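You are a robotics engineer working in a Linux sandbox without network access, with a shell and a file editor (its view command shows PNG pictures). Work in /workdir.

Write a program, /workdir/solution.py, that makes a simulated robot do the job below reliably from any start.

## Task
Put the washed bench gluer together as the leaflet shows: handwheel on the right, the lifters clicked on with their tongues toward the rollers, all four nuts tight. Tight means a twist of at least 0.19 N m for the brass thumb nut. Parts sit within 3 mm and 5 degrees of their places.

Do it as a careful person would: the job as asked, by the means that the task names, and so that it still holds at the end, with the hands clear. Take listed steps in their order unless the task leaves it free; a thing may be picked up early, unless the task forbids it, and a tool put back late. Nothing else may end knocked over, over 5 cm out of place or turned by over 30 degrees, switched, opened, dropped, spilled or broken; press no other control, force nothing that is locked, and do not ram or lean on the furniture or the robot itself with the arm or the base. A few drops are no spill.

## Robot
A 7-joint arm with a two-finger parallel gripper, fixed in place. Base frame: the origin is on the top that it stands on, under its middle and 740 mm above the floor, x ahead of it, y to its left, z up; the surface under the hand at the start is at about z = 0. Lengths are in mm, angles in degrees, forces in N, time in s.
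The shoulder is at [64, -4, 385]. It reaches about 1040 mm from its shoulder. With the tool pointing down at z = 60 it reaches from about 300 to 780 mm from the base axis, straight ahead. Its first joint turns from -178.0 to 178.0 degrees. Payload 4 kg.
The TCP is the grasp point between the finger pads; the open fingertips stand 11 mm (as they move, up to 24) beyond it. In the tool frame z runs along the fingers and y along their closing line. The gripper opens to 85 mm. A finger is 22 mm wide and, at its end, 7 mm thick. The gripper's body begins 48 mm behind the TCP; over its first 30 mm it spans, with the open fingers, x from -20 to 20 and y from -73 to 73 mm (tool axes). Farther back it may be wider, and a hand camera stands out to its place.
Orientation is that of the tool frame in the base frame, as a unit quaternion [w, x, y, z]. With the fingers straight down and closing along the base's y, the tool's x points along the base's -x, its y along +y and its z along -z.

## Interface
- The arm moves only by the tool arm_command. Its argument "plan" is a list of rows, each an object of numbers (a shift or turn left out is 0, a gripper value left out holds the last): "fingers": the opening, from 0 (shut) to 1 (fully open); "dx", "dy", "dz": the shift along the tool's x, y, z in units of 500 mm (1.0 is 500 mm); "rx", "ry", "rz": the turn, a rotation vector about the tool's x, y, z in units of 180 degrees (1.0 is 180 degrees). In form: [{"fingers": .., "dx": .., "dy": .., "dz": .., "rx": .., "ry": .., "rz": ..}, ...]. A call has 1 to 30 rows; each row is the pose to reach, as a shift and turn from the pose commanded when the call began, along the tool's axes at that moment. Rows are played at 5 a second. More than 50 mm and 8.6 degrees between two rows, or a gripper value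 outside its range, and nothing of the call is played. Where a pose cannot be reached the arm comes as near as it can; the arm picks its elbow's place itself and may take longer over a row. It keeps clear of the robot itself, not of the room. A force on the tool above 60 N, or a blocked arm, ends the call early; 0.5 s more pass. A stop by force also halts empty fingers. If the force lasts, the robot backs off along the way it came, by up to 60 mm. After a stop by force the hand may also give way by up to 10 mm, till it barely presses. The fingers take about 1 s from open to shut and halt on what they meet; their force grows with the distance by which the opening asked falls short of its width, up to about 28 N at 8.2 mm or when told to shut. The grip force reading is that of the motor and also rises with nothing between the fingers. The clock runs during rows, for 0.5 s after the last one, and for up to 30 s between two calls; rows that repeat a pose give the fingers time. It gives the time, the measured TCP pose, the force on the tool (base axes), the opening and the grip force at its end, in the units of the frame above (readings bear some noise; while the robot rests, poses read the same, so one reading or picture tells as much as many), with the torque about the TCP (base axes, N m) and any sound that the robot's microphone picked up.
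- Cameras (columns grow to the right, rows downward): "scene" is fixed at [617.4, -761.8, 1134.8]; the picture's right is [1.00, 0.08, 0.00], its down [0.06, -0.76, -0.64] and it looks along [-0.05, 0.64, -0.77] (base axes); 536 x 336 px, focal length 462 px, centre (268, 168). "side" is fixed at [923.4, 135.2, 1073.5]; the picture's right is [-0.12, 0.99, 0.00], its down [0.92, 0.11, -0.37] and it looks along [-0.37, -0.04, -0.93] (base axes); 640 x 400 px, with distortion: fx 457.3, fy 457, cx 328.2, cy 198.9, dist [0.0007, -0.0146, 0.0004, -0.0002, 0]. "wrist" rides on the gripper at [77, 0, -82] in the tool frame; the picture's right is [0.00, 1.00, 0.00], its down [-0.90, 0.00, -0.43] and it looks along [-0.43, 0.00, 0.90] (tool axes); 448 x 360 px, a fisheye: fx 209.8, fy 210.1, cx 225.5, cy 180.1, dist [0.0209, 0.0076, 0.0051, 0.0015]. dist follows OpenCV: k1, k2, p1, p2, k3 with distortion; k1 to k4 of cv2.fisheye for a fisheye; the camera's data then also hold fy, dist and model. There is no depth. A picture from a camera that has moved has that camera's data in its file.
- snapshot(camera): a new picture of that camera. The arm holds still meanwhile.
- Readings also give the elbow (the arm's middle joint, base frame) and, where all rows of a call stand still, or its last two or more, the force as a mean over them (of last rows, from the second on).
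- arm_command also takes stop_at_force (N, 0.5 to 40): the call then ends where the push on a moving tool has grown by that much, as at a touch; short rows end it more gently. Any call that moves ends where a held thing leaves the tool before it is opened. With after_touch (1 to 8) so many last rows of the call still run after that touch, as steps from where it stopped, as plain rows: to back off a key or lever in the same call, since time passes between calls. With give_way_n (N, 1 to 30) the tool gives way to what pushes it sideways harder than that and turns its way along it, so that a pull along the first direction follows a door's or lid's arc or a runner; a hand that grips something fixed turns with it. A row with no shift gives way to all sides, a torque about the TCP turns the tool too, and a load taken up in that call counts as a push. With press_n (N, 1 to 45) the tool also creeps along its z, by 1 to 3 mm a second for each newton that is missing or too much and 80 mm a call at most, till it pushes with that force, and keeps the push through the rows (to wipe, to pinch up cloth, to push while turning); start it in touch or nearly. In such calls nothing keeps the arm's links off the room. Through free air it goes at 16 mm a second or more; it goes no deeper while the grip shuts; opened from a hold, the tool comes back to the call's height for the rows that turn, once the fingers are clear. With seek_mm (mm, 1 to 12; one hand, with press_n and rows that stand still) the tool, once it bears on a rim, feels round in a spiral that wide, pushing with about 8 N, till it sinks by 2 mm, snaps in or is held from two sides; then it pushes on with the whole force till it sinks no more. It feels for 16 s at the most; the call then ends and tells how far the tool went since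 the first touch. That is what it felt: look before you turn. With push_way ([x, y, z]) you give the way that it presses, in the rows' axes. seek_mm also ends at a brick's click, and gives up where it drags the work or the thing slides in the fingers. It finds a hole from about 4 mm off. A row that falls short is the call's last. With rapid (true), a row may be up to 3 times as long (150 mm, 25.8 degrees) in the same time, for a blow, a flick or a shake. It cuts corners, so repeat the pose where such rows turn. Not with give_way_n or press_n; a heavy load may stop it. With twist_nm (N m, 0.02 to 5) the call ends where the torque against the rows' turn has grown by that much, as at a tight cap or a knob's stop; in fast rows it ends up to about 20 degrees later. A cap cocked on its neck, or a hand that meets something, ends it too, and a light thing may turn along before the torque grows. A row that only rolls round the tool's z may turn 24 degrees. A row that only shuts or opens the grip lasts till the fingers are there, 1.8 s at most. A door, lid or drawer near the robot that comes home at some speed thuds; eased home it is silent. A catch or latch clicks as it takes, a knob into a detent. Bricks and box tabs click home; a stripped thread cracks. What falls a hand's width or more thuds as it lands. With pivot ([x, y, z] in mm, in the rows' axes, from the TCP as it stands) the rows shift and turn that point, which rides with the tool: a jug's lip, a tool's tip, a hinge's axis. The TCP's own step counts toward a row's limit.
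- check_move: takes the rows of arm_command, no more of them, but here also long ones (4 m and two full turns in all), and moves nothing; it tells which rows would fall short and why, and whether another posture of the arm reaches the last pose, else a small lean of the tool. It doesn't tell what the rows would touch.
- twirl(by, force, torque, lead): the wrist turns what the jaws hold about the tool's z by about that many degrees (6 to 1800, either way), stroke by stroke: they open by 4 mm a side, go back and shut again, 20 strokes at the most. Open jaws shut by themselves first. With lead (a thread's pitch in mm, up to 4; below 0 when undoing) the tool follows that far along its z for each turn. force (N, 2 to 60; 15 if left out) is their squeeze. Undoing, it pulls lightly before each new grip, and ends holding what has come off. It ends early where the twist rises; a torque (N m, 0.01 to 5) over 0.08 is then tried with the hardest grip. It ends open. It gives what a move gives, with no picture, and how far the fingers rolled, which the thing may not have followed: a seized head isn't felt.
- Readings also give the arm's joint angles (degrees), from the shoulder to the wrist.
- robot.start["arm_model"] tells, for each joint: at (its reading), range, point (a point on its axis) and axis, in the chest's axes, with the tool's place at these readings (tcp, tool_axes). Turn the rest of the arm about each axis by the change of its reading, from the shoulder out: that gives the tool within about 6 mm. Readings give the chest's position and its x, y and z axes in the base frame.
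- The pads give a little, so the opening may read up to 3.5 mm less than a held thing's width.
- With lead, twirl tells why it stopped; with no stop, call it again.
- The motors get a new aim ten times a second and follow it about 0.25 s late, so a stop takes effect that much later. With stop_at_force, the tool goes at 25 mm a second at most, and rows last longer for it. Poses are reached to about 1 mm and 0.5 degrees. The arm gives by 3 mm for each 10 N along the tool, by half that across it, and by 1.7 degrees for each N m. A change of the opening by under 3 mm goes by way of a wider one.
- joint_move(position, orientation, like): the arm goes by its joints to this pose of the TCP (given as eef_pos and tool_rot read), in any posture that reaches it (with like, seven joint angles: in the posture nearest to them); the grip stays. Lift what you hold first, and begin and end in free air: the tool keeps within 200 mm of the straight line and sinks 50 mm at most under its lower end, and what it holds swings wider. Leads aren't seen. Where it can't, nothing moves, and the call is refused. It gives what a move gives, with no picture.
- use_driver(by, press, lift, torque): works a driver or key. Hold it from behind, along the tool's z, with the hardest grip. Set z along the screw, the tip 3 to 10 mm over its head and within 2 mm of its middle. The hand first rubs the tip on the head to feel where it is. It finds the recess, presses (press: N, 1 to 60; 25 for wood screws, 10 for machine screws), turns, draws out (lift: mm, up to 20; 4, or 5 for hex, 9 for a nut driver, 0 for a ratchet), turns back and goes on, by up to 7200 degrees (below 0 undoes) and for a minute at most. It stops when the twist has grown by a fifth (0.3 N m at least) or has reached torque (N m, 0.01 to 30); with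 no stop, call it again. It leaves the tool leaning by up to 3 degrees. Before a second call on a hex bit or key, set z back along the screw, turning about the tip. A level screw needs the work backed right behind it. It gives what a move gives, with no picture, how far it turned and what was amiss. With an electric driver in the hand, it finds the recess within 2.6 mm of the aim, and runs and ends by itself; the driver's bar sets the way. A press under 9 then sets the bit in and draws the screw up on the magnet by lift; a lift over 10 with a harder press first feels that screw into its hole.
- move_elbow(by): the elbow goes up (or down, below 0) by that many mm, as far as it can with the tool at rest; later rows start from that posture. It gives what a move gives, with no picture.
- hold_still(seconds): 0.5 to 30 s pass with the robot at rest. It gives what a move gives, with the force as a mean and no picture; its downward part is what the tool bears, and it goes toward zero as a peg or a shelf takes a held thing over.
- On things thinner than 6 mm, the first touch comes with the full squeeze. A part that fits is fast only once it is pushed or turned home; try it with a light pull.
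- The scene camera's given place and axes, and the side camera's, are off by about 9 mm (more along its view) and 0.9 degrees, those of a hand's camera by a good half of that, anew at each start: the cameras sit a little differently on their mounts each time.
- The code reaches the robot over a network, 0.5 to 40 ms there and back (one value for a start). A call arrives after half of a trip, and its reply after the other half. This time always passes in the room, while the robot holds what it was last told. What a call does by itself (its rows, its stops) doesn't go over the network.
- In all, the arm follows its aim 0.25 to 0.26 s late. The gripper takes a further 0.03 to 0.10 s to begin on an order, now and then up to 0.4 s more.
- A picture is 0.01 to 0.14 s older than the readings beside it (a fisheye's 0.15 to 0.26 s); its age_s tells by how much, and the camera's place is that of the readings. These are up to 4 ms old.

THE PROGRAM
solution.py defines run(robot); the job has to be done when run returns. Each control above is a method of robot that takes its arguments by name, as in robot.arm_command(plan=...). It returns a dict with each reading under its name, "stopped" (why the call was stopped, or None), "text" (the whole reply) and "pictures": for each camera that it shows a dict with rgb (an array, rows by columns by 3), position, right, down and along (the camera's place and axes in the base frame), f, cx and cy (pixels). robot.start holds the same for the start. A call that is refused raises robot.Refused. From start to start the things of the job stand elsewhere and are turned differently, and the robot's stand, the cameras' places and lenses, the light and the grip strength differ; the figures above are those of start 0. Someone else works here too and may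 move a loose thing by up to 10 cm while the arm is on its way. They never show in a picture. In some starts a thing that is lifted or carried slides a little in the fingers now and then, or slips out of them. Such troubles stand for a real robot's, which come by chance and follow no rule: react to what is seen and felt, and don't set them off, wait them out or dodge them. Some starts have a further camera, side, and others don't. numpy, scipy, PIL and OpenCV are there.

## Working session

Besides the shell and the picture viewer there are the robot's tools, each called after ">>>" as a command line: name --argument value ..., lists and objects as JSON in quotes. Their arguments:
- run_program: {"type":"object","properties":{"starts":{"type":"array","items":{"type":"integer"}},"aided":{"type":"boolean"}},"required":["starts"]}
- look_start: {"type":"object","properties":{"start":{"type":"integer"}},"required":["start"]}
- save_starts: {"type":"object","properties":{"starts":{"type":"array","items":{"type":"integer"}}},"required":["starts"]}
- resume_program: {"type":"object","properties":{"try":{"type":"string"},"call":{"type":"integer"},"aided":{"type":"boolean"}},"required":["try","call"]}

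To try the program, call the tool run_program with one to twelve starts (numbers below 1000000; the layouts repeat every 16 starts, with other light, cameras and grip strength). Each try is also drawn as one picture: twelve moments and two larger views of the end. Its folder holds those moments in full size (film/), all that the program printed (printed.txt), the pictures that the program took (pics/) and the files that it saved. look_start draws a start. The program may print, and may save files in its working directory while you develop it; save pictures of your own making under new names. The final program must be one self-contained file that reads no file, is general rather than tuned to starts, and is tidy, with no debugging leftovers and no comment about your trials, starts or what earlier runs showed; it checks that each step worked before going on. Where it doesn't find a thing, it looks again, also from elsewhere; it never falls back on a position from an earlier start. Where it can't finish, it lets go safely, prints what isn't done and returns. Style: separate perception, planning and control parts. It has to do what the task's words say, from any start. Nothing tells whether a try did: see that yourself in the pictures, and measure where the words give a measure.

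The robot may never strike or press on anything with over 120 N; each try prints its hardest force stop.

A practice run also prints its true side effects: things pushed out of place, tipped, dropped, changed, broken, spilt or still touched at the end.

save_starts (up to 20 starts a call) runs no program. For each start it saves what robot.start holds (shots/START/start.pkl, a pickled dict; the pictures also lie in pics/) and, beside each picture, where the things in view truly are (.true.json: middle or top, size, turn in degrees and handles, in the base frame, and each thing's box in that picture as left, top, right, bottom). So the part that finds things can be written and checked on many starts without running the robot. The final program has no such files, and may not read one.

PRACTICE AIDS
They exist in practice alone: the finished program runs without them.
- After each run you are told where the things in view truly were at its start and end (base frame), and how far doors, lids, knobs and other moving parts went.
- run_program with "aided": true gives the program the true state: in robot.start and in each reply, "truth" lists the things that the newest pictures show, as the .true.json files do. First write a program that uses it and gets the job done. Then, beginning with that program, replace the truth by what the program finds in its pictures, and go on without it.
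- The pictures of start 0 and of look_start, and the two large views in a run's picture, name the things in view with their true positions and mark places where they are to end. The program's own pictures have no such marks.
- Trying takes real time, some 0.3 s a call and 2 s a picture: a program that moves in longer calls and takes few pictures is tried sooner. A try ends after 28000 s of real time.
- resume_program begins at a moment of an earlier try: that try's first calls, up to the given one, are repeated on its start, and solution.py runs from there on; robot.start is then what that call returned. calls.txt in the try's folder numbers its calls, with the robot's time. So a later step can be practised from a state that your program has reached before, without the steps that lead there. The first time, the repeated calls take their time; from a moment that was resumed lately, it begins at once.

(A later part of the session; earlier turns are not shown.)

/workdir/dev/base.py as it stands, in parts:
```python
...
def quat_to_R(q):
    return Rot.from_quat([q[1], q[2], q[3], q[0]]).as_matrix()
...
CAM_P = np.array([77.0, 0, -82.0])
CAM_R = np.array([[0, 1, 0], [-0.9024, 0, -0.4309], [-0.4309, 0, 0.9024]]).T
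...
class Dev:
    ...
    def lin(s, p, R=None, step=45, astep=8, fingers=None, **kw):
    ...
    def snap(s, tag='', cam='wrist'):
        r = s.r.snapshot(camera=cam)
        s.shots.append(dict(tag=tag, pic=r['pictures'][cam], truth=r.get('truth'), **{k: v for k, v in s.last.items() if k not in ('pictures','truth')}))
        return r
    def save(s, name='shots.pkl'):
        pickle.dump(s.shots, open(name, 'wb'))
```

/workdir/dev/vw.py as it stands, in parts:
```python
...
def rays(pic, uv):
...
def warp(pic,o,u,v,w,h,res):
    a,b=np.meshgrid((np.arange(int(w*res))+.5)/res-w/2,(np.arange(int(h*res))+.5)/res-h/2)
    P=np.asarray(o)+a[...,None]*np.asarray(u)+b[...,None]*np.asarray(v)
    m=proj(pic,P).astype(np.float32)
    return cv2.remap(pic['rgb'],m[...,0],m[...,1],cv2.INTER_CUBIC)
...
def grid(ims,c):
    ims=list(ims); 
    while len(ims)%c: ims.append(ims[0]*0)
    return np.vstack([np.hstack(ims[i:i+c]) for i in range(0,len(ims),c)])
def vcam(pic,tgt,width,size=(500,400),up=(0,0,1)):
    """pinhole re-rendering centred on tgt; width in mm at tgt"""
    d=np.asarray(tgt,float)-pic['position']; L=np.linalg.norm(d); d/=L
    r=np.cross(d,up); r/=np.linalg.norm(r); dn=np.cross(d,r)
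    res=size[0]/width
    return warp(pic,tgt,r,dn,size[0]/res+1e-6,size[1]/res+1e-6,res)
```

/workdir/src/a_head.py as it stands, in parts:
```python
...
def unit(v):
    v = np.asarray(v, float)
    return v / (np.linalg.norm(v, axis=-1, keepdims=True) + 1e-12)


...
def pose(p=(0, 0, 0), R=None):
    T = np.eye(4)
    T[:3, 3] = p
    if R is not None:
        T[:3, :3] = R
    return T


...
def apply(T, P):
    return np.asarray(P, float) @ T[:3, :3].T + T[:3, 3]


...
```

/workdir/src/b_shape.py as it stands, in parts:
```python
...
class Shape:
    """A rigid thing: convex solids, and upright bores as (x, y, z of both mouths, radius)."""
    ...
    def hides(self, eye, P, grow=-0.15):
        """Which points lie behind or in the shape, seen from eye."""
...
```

```bash
cd /workdir; head -36 runs/006_start0/printed.txt | cut -c1-170; cd dev; python3 -c "
from core0 import *
S={s['tag']:s for s in pickle.load(open('../runs/006_start0/shots.pkl','rb'))}
from base import quat_to_R
ims=[]
for t,s in S.items():
    if t[0]=='w': continue
    T=pose(s['eef_pos'],quat_to_R(s['tool_rot'])); u=Y if t[0]=='f' else X
    im=warp(s['pic'],apply(T,(0,0,-60)),T[:3,:3]@u,T[:3,2],250,230,3).copy()
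    im=(255*(im/255)**0.6).astype(np.uint8)
    for k in range(-200,201,20):
        a=int((k+125)*3); b=int((k+60+115)*3)
        cv2.line(im,(a,0),(a,8),(255,0,0)); cv2.putText(im,str(k),(a-10,20),0,.35,(255,255,0)); cv2.line(im,(0,b),(8,b),(255,0,0)); cv2.putText(im,str(k),(10,b+4),0,.35,(255,255,0))
    ims.append(im)
print(list(S)); save('a',grid(ims,2))
"
```

```text
after move [482.8 -61.7 377.8] [4.7, 17.9, 17.8, 90.9, -5.5, 72.0, 164.1]
 hold [482.9 -61.7 377.6] [0.001, 0.258, 0.966, -0.001] 4.5
 hold [482.9 -61.7 377.7] [0.001, 0.258, 0.966, -0.001] 5.5
 hold [482.9 -61.7 377.6] [0.001, 0.258, 0.966, -0.001] 6.5
 hold [482.9 -61.7 377.6] [0.001, 0.258, 0.966, -0.001] 7.5
 hold [482.9 -61.7 377.7] [0.001, 0.258, 0.966, -0.001] 8.6
130 [480.7 -61.3 378.8] [6.6, 17.8, 20.8, 91.1, -6.9, 72.4, 145.4] [189.4, 8.6, 782.7] [360.0, -30.0] None
90 [479.9 -60.4 380.7] [13.2, 18.3, 29.4, 91.3, -9.2, 73.0, 107.7] [190.8, 23.4, 785.1] [330.0, -70.0] None
50 [480.8 -59.8 380.6] [19.5, 19.2, 38.0, 91.6, -11.9, 73.2, 70.1] [196.6, 40.5, 780.4] [290.0, -110.0] None
10 [479.9 -59.  379.4] [25.2, 20.8, 47.1, 91.9, -15.8, 74.3, 34.6] [204.1, 58.3, 774.2] [250.0, -150.0] None
-30 [479.5 -59.8 380.5] [30.6, 22.5, 55.7, 92.2, -19.0, 75.2, -2.4] [207.3, 76.5, 769.7] [210.0, -190.0] None
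-70 [479.6 -60.3 380.3] [36.1, 27.0, 67.4, 92.0, -25.3, 78.4, -35.3] [225.8, 108.1, 754.6] [170.0, -230.0] None
-110 [479.3 -59.4 379.8] [40.5, 32.2, 78.7, 92.6, -32.0, 81.7, -68.9] [239.8, 139.9, 737.2] [130.0, -270.0] None
-150 [479.8 -60.3 381. ] [41.9, 39.0, 88.8, 92.1, -38.9, 87.6, -101.2] [270.4, 173.3, 705.0] [90.0, -310.0] None
-190 [480.2 -59.7 380. ] [41.8, 46.5, 98.2, 92.2, -45.8, 94.4, -134.3] [298.7, 200.2, 670.1] [50.0, -350.0] None
-230 [480.2 -60.5 380.8] [40.2, 52.6, 105.8, 92.4, -51.6, 101.1, -169.0] [326.5, 208.1, 633.2] [10.0, -360.0] None
[26.6, 21.0, 49.0, 92.2, -16.3, 74.1, 25.2]
[ 449.7 -130.8  120.5] [3.3, 42.6, 31.9, 114.4, -39.7, 33.9, 55.9]
dx 0.3 [0.1 0.  0. ] [0.1 0.  0. ]
dx 0.3 [ 1.   0.  -0.2] [ 1.   0.  -0.2]
dx 0.3 [ 0.3  0.1 -1.2] [ 0.4  0.1 -1. ]
dx -0.3 [ 0.   0.  -0.1] [ 0.   0.  -0.1]
dx -0.3 [0.  0.  1.1] [-0.1  0.   0.9]
dx 1 [0. 0. 0.] [0. 0. 0.]
dx -1 [0. 0. 0.] [0. 0. 0.]
dx 3 [2.  0.1 0.1] [1.9 0.  0.1]
dx -3 [-3.   1.7 -0.3] [-2.9  1.4 -0.3]
dy 0.3 [ 0.  -1.2 -0.1] [ 0.  -1.1 -0.2]
dy 0.3 [ 0.  -1.   0.3] [-0.1 -0.8  0.2]
dy 0.3 [ 0.  -0.1  0. ] [ 0.  -0.1  0. ]
dy -0.3 [0. 0. 0.] [0. 0. 0.]
dy -0.3 [ 1.4  0.1 -0.1] [ 1.3  0.1 -0.1]
dy 1 [0. 0. 0.] [0. 0. 0.]
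dy -1 [-0.3  0.4  0.3] [-0.2  0.4  0.3]
dy 3 [-1.5 -3.   1.1] [-1.5 -2.9  0.8]
dy -3 [ 0.2  2.7 -1.2] [ 0.2  2.5 -1.2]
['w1.00', 'w0.80', 'w0.65', 'w0.47', 'w0.30', 'w0.18', 'w0.00', 'face1', 'face0.25', 'edge1', 'edge0.25']
```

View /workdir/v/a.png

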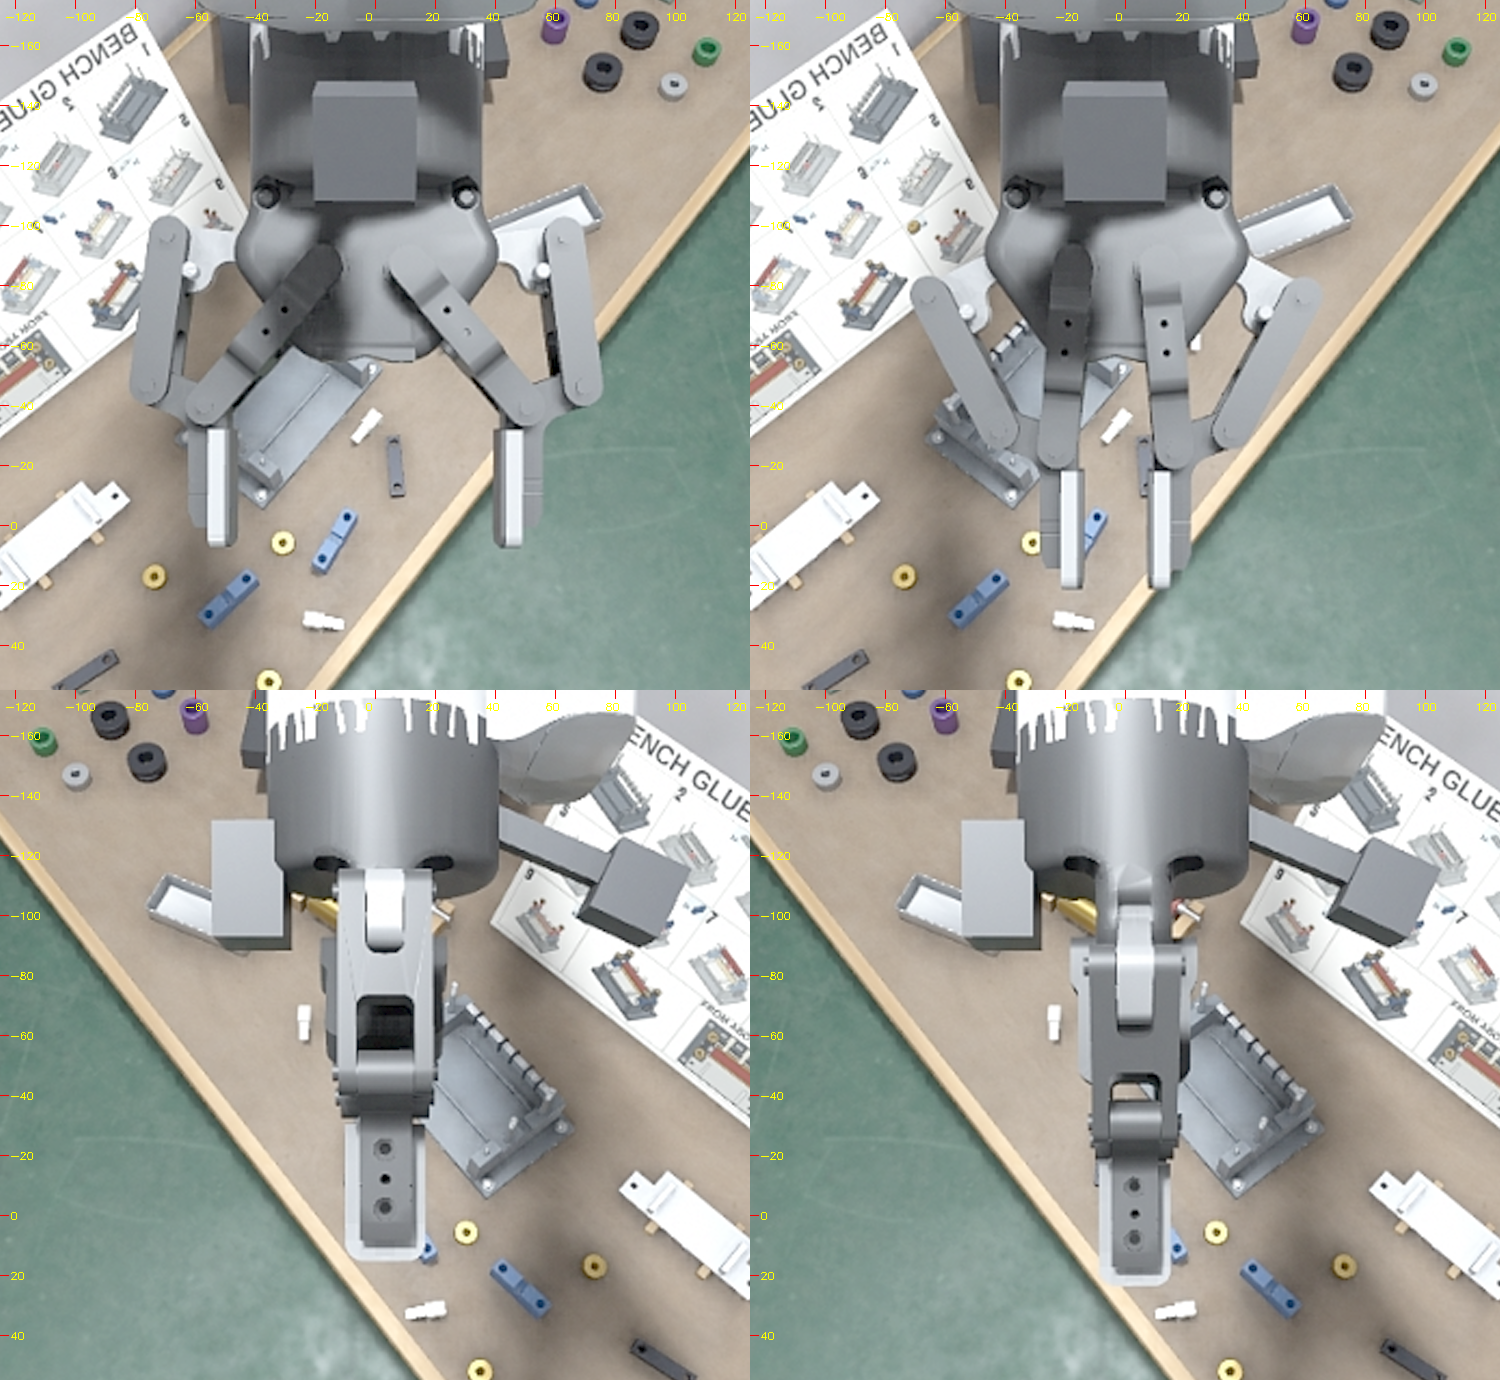

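```bash
cd /workdir; cat > dev/e4.py <<'EOF'
def run(robot):
    np.set_printoptions(suppress=True, precision=2, linewidth=160)
    d = Dev(robot); rng = np.random.default_rng(0)
    def cmd(rows, **kw):
        d.last = robot.arm_command(plan=[dict(zip(('dx','dy','dz','rx','ry','rz'), [float(x) for x in np.r_[r[:3] / 500, r[3:] / 180]])) for r in np.array(rows, float)], **kw); return d.last
    def hold(t=0.5):
        d.last = robot.hold_still(seconds=t); return d.last
    def down(yaw):
        c, s = np.cos(np.radians(yaw)), np.sin(np.radians(yaw))
        return np.array([[c, s, 0], [s, -c, 0], [0, 0, -1.]])
    d.lin([490, 194, 380], down(110)); d.lin([490, 194, 150], down(45)); hold(1.5)
    R0 = d.R; p0 = d.p; tot = np.zeros(3)
    def rep(tag):
        print(tag, tot, R0.T @ (d.p - p0) - tot, np.degrees(Rot.from_matrix(R0.T @ d.R).as_rotvec()), d.last['joint angles'])
    for s in [0.4] * 8 + [-0.4] * 10:
        cmd([[0, s, 0, 0, 0, 0]]); tot[1] += s; d.snap('s'); rep('step')
    for mode in ('plain', 'slow', 'dither', 'down'):
        for k in range(7):
            t = np.r_[rng.uniform(-6, 6, 3) - tot, 0, 0, 0]; tot += t[:3]
            if mode == 'plain': rows = [t]
            if mode == 'slow': rows = [t * (1 - 0.7 ** i) for i in range(1, 12)] + [t]
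            if mode == 'dither': rows = [t + 4 * 0.88 ** i * np.array([np.cos(i * 1.6), np.sin(i * 1.6), np.cos(i * 1.1), 0, 0, 0]) for i in range(24)] + [t]
            if mode == 'down': rows = [t - [0, 0, 12, 0, 0, 0]] * 2 + [t - [0, 0, 12 - 2 * i, 0, 0, 0] for i in range(1, 7)]
            cmd(rows + [t]); rep(mode)
    d.save()
EOF
cat dev/base.py dev/e4.py > solution.py
```

```text
(no output)
```

>>> run_program --starts '[0]'

```text
start 0: the program ran to its end; ended at 106 s after 67 calls; force stops 0; side effects: none; picture: runs/007_start0/film.png
truly, at the start (base frame, mm): glue trough middle [304.0, -152.0, 14.0], turned 72.0 degrees; brass glue roller middle [301.0, 37.0, 25.0], turned -30.0 degrees; rubber feed roller middle [236.0, 68.0, 24.0], turned -30.0 degrees; blue bearing block middle [668.0, 143.0, 17.0], turned -53.0 degrees; black top strap middle [775.0, 414.0, 6.0], turned 153.0 degrees; blue bearing block middle [717.0, 260.0, 17.0], turned -38.0 degrees; black top strap middle [588.0, 67.0, 6.0], turned 93.0 degrees; feed table middle [626.0, 447.0, 22.0], turned 53.0 degrees; brass thumb nut middle [661.0, 200.0, 6.0], turned 121.0 degrees; brass thumb nut middle [682.0, 339.0, 6.0], turned 6.0 degrees; brass thumb nut middle [805.0, 226.0, 6.0], turned 138.0 degrees; brass thumb nut middle [814.0, 496.0, 6.0], turned 102.0 degrees; white sheet lifter middle [437.0, -10.0, 12.0], turned 97.0 degrees; white sheet lifter middle [542.0, 95.0, 12.0], turned 135.0 degrees; white sheet lifter middle [752.0, 164.0, 12.0], turned 17.0 degrees; leaflet middle [316.0, 422.0, 133.0], turned 53.0 degrees
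truly, at the end (base frame, mm): glue trough middle [304.0, -152.0, 14.0], turned 72.0 degrees; brass glue roller middle [301.0, 37.0, 25.0], turned -30.0 degrees; rubber feed roller middle [236.0, 68.0, 24.0], turned -30.0 degrees; blue bearing block middle [668.0, 143.0, 17.0], turned -53.0 degrees; black top strap middle [775.0, 414.0, 6.0], turned 153.0 degrees; blue bearing block middle [717.0, 260.0, 17.0], turned -38.0 degrees; black top strap middle [588.0, 67.0, 6.0], turned 93.0 degrees; feed table middle [626.0, 447.0, 22.0], turned 53.0 degrees; brass thumb nut middle [661.0, 200.0, 6.0], turned 121.0 degrees; brass thumb nut middle [682.0, 339.0, 6.0], turned 6.0 degrees; brass thumb nut middle [805.0, 226.0, 6.0], turned 138.0 degrees; brass thumb nut middle [814.0, 496.0, 6.0], turned 102.0 degrees; white sheet lifter middle [437.0, -10.0, 12.0], turned 97.0 degrees; white sheet lifter middle [542.0, 95.0, 12.0], turned 135.0 degrees; white sheet lifter middle [752.0, 164.0, 12.0], turned 17.0 degrees; leaflet middle [316.0, 422.0, 133.0], turned 53.0 degrees
.11] [40.5, 42.4, 23.2, 100.8, -23.1, 41.5, 39.6]
plain [-3.89  4.36  0.5 ] [-0.77  1.98  2.16] [ 0.15 -0.06 -0.  ] [39.5, 42.0, 24.1, 101.4, -23.8, 41.6, 42.1]
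plain [-2.4  -0.93 -5.66] [-2.55  2.09  2.18] [-0.   -0.    0.11] [40.4, 41.2, 24.5, 101.6, -23.4, 42.3, 41.2]
slow [-4.51  2.05  1.77] [-0.79  0.12  1.26] [0. 0. 0.] [39.9, 41.8, 24.0, 101.8, -23.7, 41.4, 41.6]
slow [ 1.38 -1.4   5.97] [-1.37 -0.08  1.52] [0. 0. 0.] [40.3, 42.6, 23.7, 101.2, -23.9, 41.2, 41.0]
slow [5.77 2.23 1.81] [-1.67  0.85  2.21] [ 0.15 -0.06 -0.  ] [40.0, 42.7, 23.9, 100.0, -23.5, 42.3, 40.9]
slow [ 2.26 -1.33 -4.38] [-0.57  0.93  1.37] [0. 0. 0.] [40.5, 41.7, 24.2, 100.5, -23.1, 42.8, 40.3]
slow [ 2.66  0.3  -2.28] [-1.03  0.76  1.58] [0. 0. 0.] [40.3, 41.9, 24.0, 100.4, -23.2, 42.5, 40.5]
slow [-0.17  4.67  5.21] [-0.39  0.92  2.54] [0. 0. 0.] [39.2, 42.7, 23.4, 100.8, -23.5, 41.3, 41.4]
slow [-1.71  0.86 -2.14] [-1.12 -0.15  1.35] [0. 0. 0.] [40.0, 41.5, 23.7, 101.3, -23.0, 42.0, 40.7]
dither [ 1.13 -1.95 -1.3 ] [-1.63  1.02  1.79] [0. 0. 0.] [40.7, 41.9, 24.4, 101.1, -23.7, 42.1, 41.0]
dither [ 4.68 -3.27  1.48] [-1.99  0.27  2.69] [ 0.15 -0.06 -0.  ] [40.6, 42.4, 23.8, 100.7, -23.5, 41.9, 40.3]
dither [-4.99  3.99  3.45] [-0.45  0.99  1.3 ] [0. 0. 0.] [39.1, 42.0, 23.2, 101.7, -23.1, 41.0, 41.3]
dither [-3.13  4.52 -5.3 ] [-0.7   0.6   1.84] [0. 0. 0.] [39.8, 41.4, 24.3, 101.1, -23.2, 42.5, 41.4]
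dither [-1.97 -4.2  -0.6 ] [-1.43  1.22  1.28] [0. 0. 0.] [40.4, 41.5, 23.7, 101.7, -23.1, 41.5, 40.4]
dither [ 3.56 -3.23 -5.38] [-1.23  1.49  1.86] [ 0.15 -0.06  0.11] [41.0, 41.7, 24.5, 100.4, -23.4, 43.0, 40.3]
dither [-1.15 -3.62 -4.91] [-1.4  1.8  1.7] [ 0.15 -0.06 -0.  ] [40.6, 41.2, 24.1, 101.4, -23.0, 42.2, 40.4]
down [ 0.96 -2.42  2.06] [-2.37  0.97  1.63] [ 0.15 -0.06 -0.  ] [40.2, 42.0, 23.5, 101.4, -23.3, 41.4, 40.5]
down [-3.61  5.31 -1.62] [-2.12  1.26  3.18] [ 0.15 -0.06  0.11] [38.9, 41.6, 23.3, 101.5, -22.8, 41.5, 41.3]
down [-4.73  1.55  5.13] [-1.13 -0.12  1.39] [ 0.15 -0.06 -0.  ] [40.0, 42.1, 24.0, 102.1, -24.1, 40.8, 41.9]
down [-0.72  5.46 -0.  ] [-1.9   0.68  1.95] [ 0.15 -0.06 -0.  ] [39.5, 42.1, 24.0, 100.9, -23.5, 42.0, 41.6]
down [-0.9   1.44  5.94] [-1.    1.53  2.19] [ 0.15 -0.06 -0.  ] [39.6, 42.6, 23.5, 101.2, -23.7, 41.1, 41.4]
down [ 5.39 -0.48  3.09] [-1.28  0.29  2.6 ] [ 0.15 -0.06 -0.  ] [40.1, 42.7, 23.5, 100.2, -23.3, 41.9, 40.3]
down [-0.03  0.35  3.43] [-1.31  0.8   2.88] [ 0.15 -0.06  0.11] [39.6, 42.4, 23.1, 101.2, -23.1, 41.2, 40.7]
```

```bash
cd /workdir; head -22 runs/007_start0/printed.txt | cut -c1-170; cd dev;  export OMP_NUM_THREADS=1; cat > f6.py <<'EOF'
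from f5 import *
from base import quat_to_R
m=np.array([-3.6,-.45,.6,-.11,.41,-.5])
for s in pickle.load(open('../runs/007_start0/shots.pkl','rb')):
    S['x']=s; o=obj(frame,[490.14,193.69,0,45.08],['x'],[],freez=1); o['dims'].update(pz=10.5,rz=16.5,pinz=71,pinr=3,bz0=42)
    fit([o],m,False,radii=(2,1.5),verbose=False); print(o['pose'],s['eef_pos'],s['pic']['position'])
EOF
python3 f6.py
```

```text
step [0.  0.4 0. ] [ 0.  -0.4  0. ] [0. 0. 0.] [40.3, 41.8, 23.9, 100.9, -23.2, 42.2, 40.6]
step [0.  0.8 0. ] [ 0.  -0.8  0. ] [0. 0. 0.] [40.3, 41.8, 23.9, 100.8, -23.2, 42.2, 40.6]
step [0.  1.2 0. ] [-0.71 -0.21  0.11] [ 0.15 -0.06 -0.  ] [40.1, 41.8, 23.9, 100.9, -23.2, 42.1, 40.7]
step [0.  1.6 0. ] [-0.49  0.58  0.92] [ 0.15 -0.06 -0.  ] [39.9, 42.0, 23.8, 100.8, -23.2, 42.1, 40.9]
step [0. 2. 0.] [-0.49  0.18  0.92] [ 0.15 -0.06 -0.  ] [40.0, 42.0, 23.8, 100.8, -23.2, 42.1, 40.9]
step [0.  2.4 0. ] [-1.49  0.91  1.13] [ 0.15 -0.06 -0.  ] [39.8, 41.9, 23.8, 100.9, -23.2, 42.0, 41.0]
step [0.  2.8 0. ] [-1.34  0.37  1.13] [0.11 0.04 0.  ] [39.8, 41.9, 23.8, 100.9, -23.2, 42.0, 41.0]
step [0.  3.2 0. ] [-2.19  0.68  1.23] [ 0.15 -0.06 -0.  ] [39.7, 41.9, 23.8, 101.0, -23.2, 42.0, 41.1]
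step [0.  2.8 0. ] [-2.12  1.01  1.23] [0. 0. 0.] [39.7, 41.9, 23.8, 101.0, -23.2, 42.0, 41.1]
step [0.  2.4 0. ] [-1.13  0.7   1.13] [0. 0. 0.] [39.8, 41.9, 23.8, 100.9, -23.2, 42.0, 41.0]
step [0. 2. 0.] [-2.05  0.46  1.12] [ 0.15 -0.06 -0.  ] [39.9, 41.9, 23.8, 101.1, -23.2, 41.9, 41.0]
step [0.  1.6 0. ] [-2.05  1.01  1.02] [ 0.15 -0.06 -0.  ] [39.8, 41.8, 23.8, 101.1, -23.2, 41.9, 41.0]
step [0.  1.2 0. ] [-1.91  1.25  2.42] [ 0.15 -0.06 -0.  ] [39.8, 42.0, 23.7, 101.1, -23.3, 41.7, 41.0]
step [0.  0.8 0. ] [-1.91  1.66  2.32] [0.11 0.04 0.  ] [39.8, 42.0, 23.7, 101.1, -23.2, 41.7, 41.0]
step [0.  0.4 0. ] [-1.34  1.36  1.12] [0.11 0.04 0.  ] [40.0, 41.9, 23.8, 101.0, -23.2, 41.9, 40.8]
step [0. 0. 0.] [-1.06  1.75  2.42] [ 0.15 -0.06 -0.  ] [39.9, 42.0, 23.7, 101.0, -23.2, 41.8, 40.8]
step [ 0.  -0.4  0. ] [-0.42  1.09  2.01] [0. 0. 0.] [40.0, 42.0, 23.7, 101.0, -23.2, 41.8, 40.7]
step [ 0.  -0.8  0. ] [-1.41  1.06  2.3 ] [0. 0. 0.] [40.1, 41.9, 23.7, 101.2, -23.2, 41.7, 40.7]
plain [ 1.64 -2.76 -5.51] [-1.15  0.32  1.79] [0. 0. 0.] [40.7, 41.4, 24.0, 100.8, -22.8, 42.6, 40.0]
plain [-5.8   3.76  4.95] [-1.12  1.84  1.6 ] [ 0.15 -0.06  0.11] [38.9, 42.1, 23.2, 101.9, -23.3, 40.7, 41.7]
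plain [1.28 2.75 0.52] [-2.13  1.32  2.41] [ 0.04 -0.11 -0.  ] [39.5, 42.2, 23.4, 100.8, -23.0, 41.8, 40.8]
plain [ 5.22  3.79 -5.97] [-0.56 -0.5   1.19] [ 0.04 -0.11 -0.  ] [39.9, 41.8, 23.8, 99.6, -22.5, 43.3, 40.0]
[490.19 193.6    0.13  45.08] [489.3, 197.5, 153.0] [542.2 251.3 234.7]
[490.19 193.57   0.26  45.07] [489.3, 197.5, 153.0] [542.2 251.3 234.8]
[490.25 193.52  -0.04  45.08] [489.5, 196.3, 152.9] [542.3 250.1 234.7]
[490.22 193.76   0.14  45.08] [490.5, 195.6, 152.1] [543.4 249.4 233.8]
[490.14 193.55   0.1   45.08] [490.5, 195.6, 152.1] [543.3 249.4 233.8]
[490.1  193.44  -0.15  45.05] [490.6, 194.1, 151.9] [543.4 248.1 233.6]
[490.07 193.59  -0.18  45.07] [490.6, 194.3, 151.9] [543.4 248.2 233.7]
[489.9  193.58   0.27  45.1 ] [490.5, 193.2, 151.8] [543.3 247.1 234. ]
[489.9  193.56   0.18  45.09] [490.5, 193.3, 151.8] [543.3 247.2 234. ]
[489.89 193.55  -0.05  45.07] [490.7, 194.5, 151.9] [543.2 248.3 233.9]
[490.16 193.52   0.08  45.07] [489.6, 194.3, 151.9] [542.4 248.2 233.7]
[490.12 193.53  -0.03  45.07] [489.7, 194.2, 152.0] [542.4 248.2 233.7]
[490.16 193.38  -0.22  45.08] [489.7, 194.4, 150.6] [542.5 248.1 232.5]
[490.1  193.39  -0.16  45.08] [489.7, 194.4, 150.7] [542.4 248.1 232.6]
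[490.43 193.52   0.26  45.08] [489.6, 195.3, 151.9] [542.3 249.2 233.8]
[490.08 193.46   0.05  45.05] [489.8, 195.5, 150.6] [542.4 249.3 232.6]
[490.04 193.4   -0.2   45.08] [489.5, 196.7, 151.0] [542.2 250.3 232.6]
[489.95 193.61   0.27  45.07] [488.5, 196.3, 150.7] [541.1 250.3 232.6]
```

```bash
cd /workdir
cd dev; cat > f7.py <<'EOF'
from f5 import *
m=np.array([-3.6,-.45,.6,-.11,.41,-.5])
def rack(xi=72,xo=86,y0=-18,y1=90,h=28,b0=29,b1=43,bh=10):
    return Shape([Box((k*xi,k*xo),(y0,y1),(0,h)) for k in (1,-1)]+[Box((-xi,xi),(b0,b1),(0,bh))],[],3)
def rest(xi=30,xo=40,y=38,h=12,b=5,bh=6):
    return Shape([Box((k*xi,k*xo),(-y,y),(0,h)) for k in (1,-1)]+[Box((-xi,xi),(-b,b),(0,bh))],[],3)
def leaflet(w=210,y0=-96,y1=38,h=265):
    def lean(c): c[:,1]+=np.where(c[:,2]>1,y1,y0); return c
    return Shape([Box((-w,w),(0,1),(0,h),corners=lean)],[],8)
O=[obj(rack,[296.8,31.02,0,60],['rollers0','rollers1','rollers4'])]
fit(O,m,False,radii=(3,3,2,1.5))
for s in pickle.load(open('../runs/004_start0/shots.pkl','rb')): S['L'+s['tag']]=s
L=[obj(leaflet,[315,421,0,53],['Lall','La','Lb','Lc','Ld','Le','Lf'],['w','y1','h'])]
fit(L,m,False,radii=(8,6,4,3,2,1.5))
def tri(obs):
    A=np.zeros((3,3));b=np.zeros(3)
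    for p,uv in obs:
        r=unit(rays(p,uv)[0]); M=np.eye(3)-np.outer(r,r); A+=M; b+=M@p['position']
    return np.linalg.solve(A,b)
D=[pickle.load(open(f'/workdir/shots/{s}/start.pkl','rb')) for s in range(16)]
def show(p,sh):
    tgt=np.array([20,80,60.]); im=vcam(p,tgt,600,(500,420)).copy(); d=tgt-p['position']; L=np.linalg.norm(d); d=d/L; r=unit(np.cross(d,Z)); dn=np.cross(d,r)
    W=sh.points[~sh.hides(p['position'],sh.points)]; Q=(W-p['position'])@np.array([r,dn,d]).T
    for u in Q[:,:2]/Q[:,2:]*L*500/600+[250,210]: cv2.circle(im,tuple(u.round().astype(int)),1,(255,40,0),-1)
    return im
p,q=D[0]['pictures']['side'],D[0]['pictures']['scene']
print(tri([(p,(235/3.5+200,140/3.5)),(q,(101,214))]),tri([(p,(695/3.5+200,180/3.5)),(q,(130,128))]))
sh=Shape([Box((-105,145),(-90,260),(68,100)),Rod(2,(-30,200),(100,600),32)],[],8)
save('a',grid([show(D[s]['pictures'][c],sh) for s,c in [(0,'scene'),(0,'side'),(3,'scene'),(13,'scene'),(1,'side'),(9,'scene')]],3))
EOF
OMP_NUM_THREADS=1 python3 f7.py
```

```text
mount [-3.6  -0.45  0.6  -0.11  0.41 -0.5 ] [1.79 1.79 1.79 1.79 1.79 1.79] med [0.34 0.26 0.21]
rack [298.05  30.5    0.    60.14] xi=69.96(0.04) xo=85.75(0.05) y0=-17.57(0.80) y1=90.08(0.80) h=28.20(0.06) b0=26.74(0.80) b1=43.41(0.80) bh=9.13(0.13)
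mount [-3.6  -0.45  0.6  -0.11  0.41 -0.5 ] [1.79 1.79 1.79 1.79 1.79 1.79] med [0.52 0.57 0.39 0.26 0.26 0.25 1.01]
leaflet [314.07 422.23   0.    53.6 ] w=214.59(0.08) y1=55.48(0.18) h=265.59(0.05)
[ 131.91 -117.09  133.63] [108.99 222.37 110.03]
```

View /workdir/v/a.png

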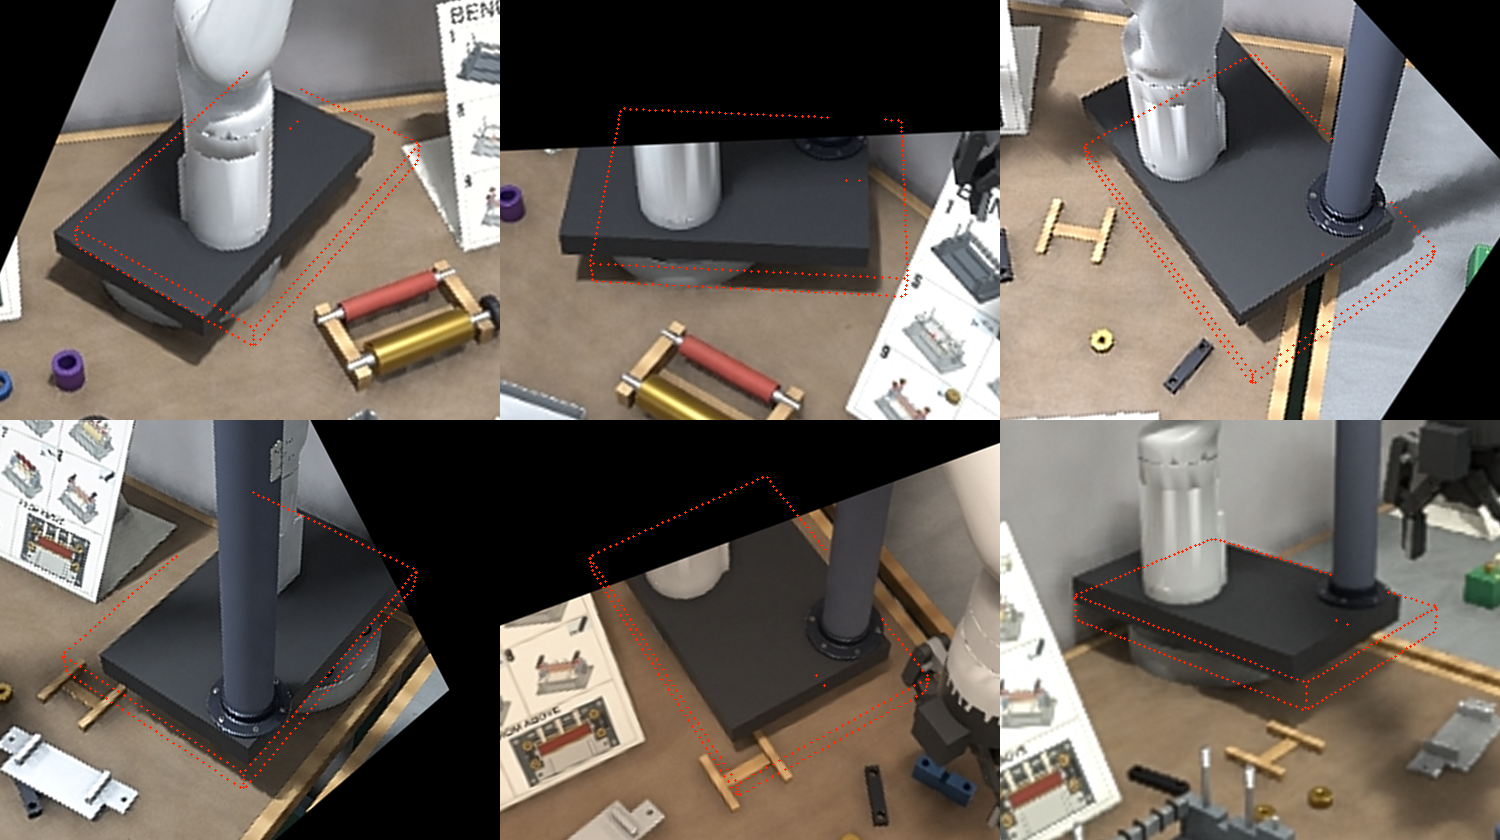

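```bash
cd /workdir/dev; export OMP_NUM_THREADS=1; cat > f8.py <<'EOF'
from f5 import *
from base import quat_to_R, CAM_R, CAM_P
m=np.array([-3.6,-.45,.6,-.11,.41,-.5])
L=pickle.load(open('../runs/007_start0/shots.pkl','rb'))+[s for t,s in S.items() if t[0]=='F']
E=[];D=[]
for s in L:
    S['x']=s; o=obj(frame,[490.14,193.69,0,45.08],['x'],[],freez=1); o['dims'].update(pz=10.5,rz=16.5,pinz=71,pinr=3,bz0=42)
    fit([o],m,False,radii=(2,1.5),verbose=False); p=s['pic']
    R=np.array([p['right'],p['down'],p['along']]).T@CAM_R.T
    E.append(o['pose'][:3]); D.append(s['eef_pos']-(p['position']-R@CAM_P))
E=np.array(E);D=np.array(D); print(D.mean(0),D.std(0))
for a in (0,.5,1): print(a,(E+a*D)[:18].std(0),(E+a*D)[18:].std(0))
EOF
python3 f8.py
```

```text
[1.34 0.91 0.12] [0.16 0.15 0.16]
0 [0.13 0.09 0.17] [0.1  0.12 0.17]
0.5 [0.12 0.08 0.16] [0.11 0.11 0.15]
1 [0.13 0.11 0.19] [0.15 0.16 0.17]
```

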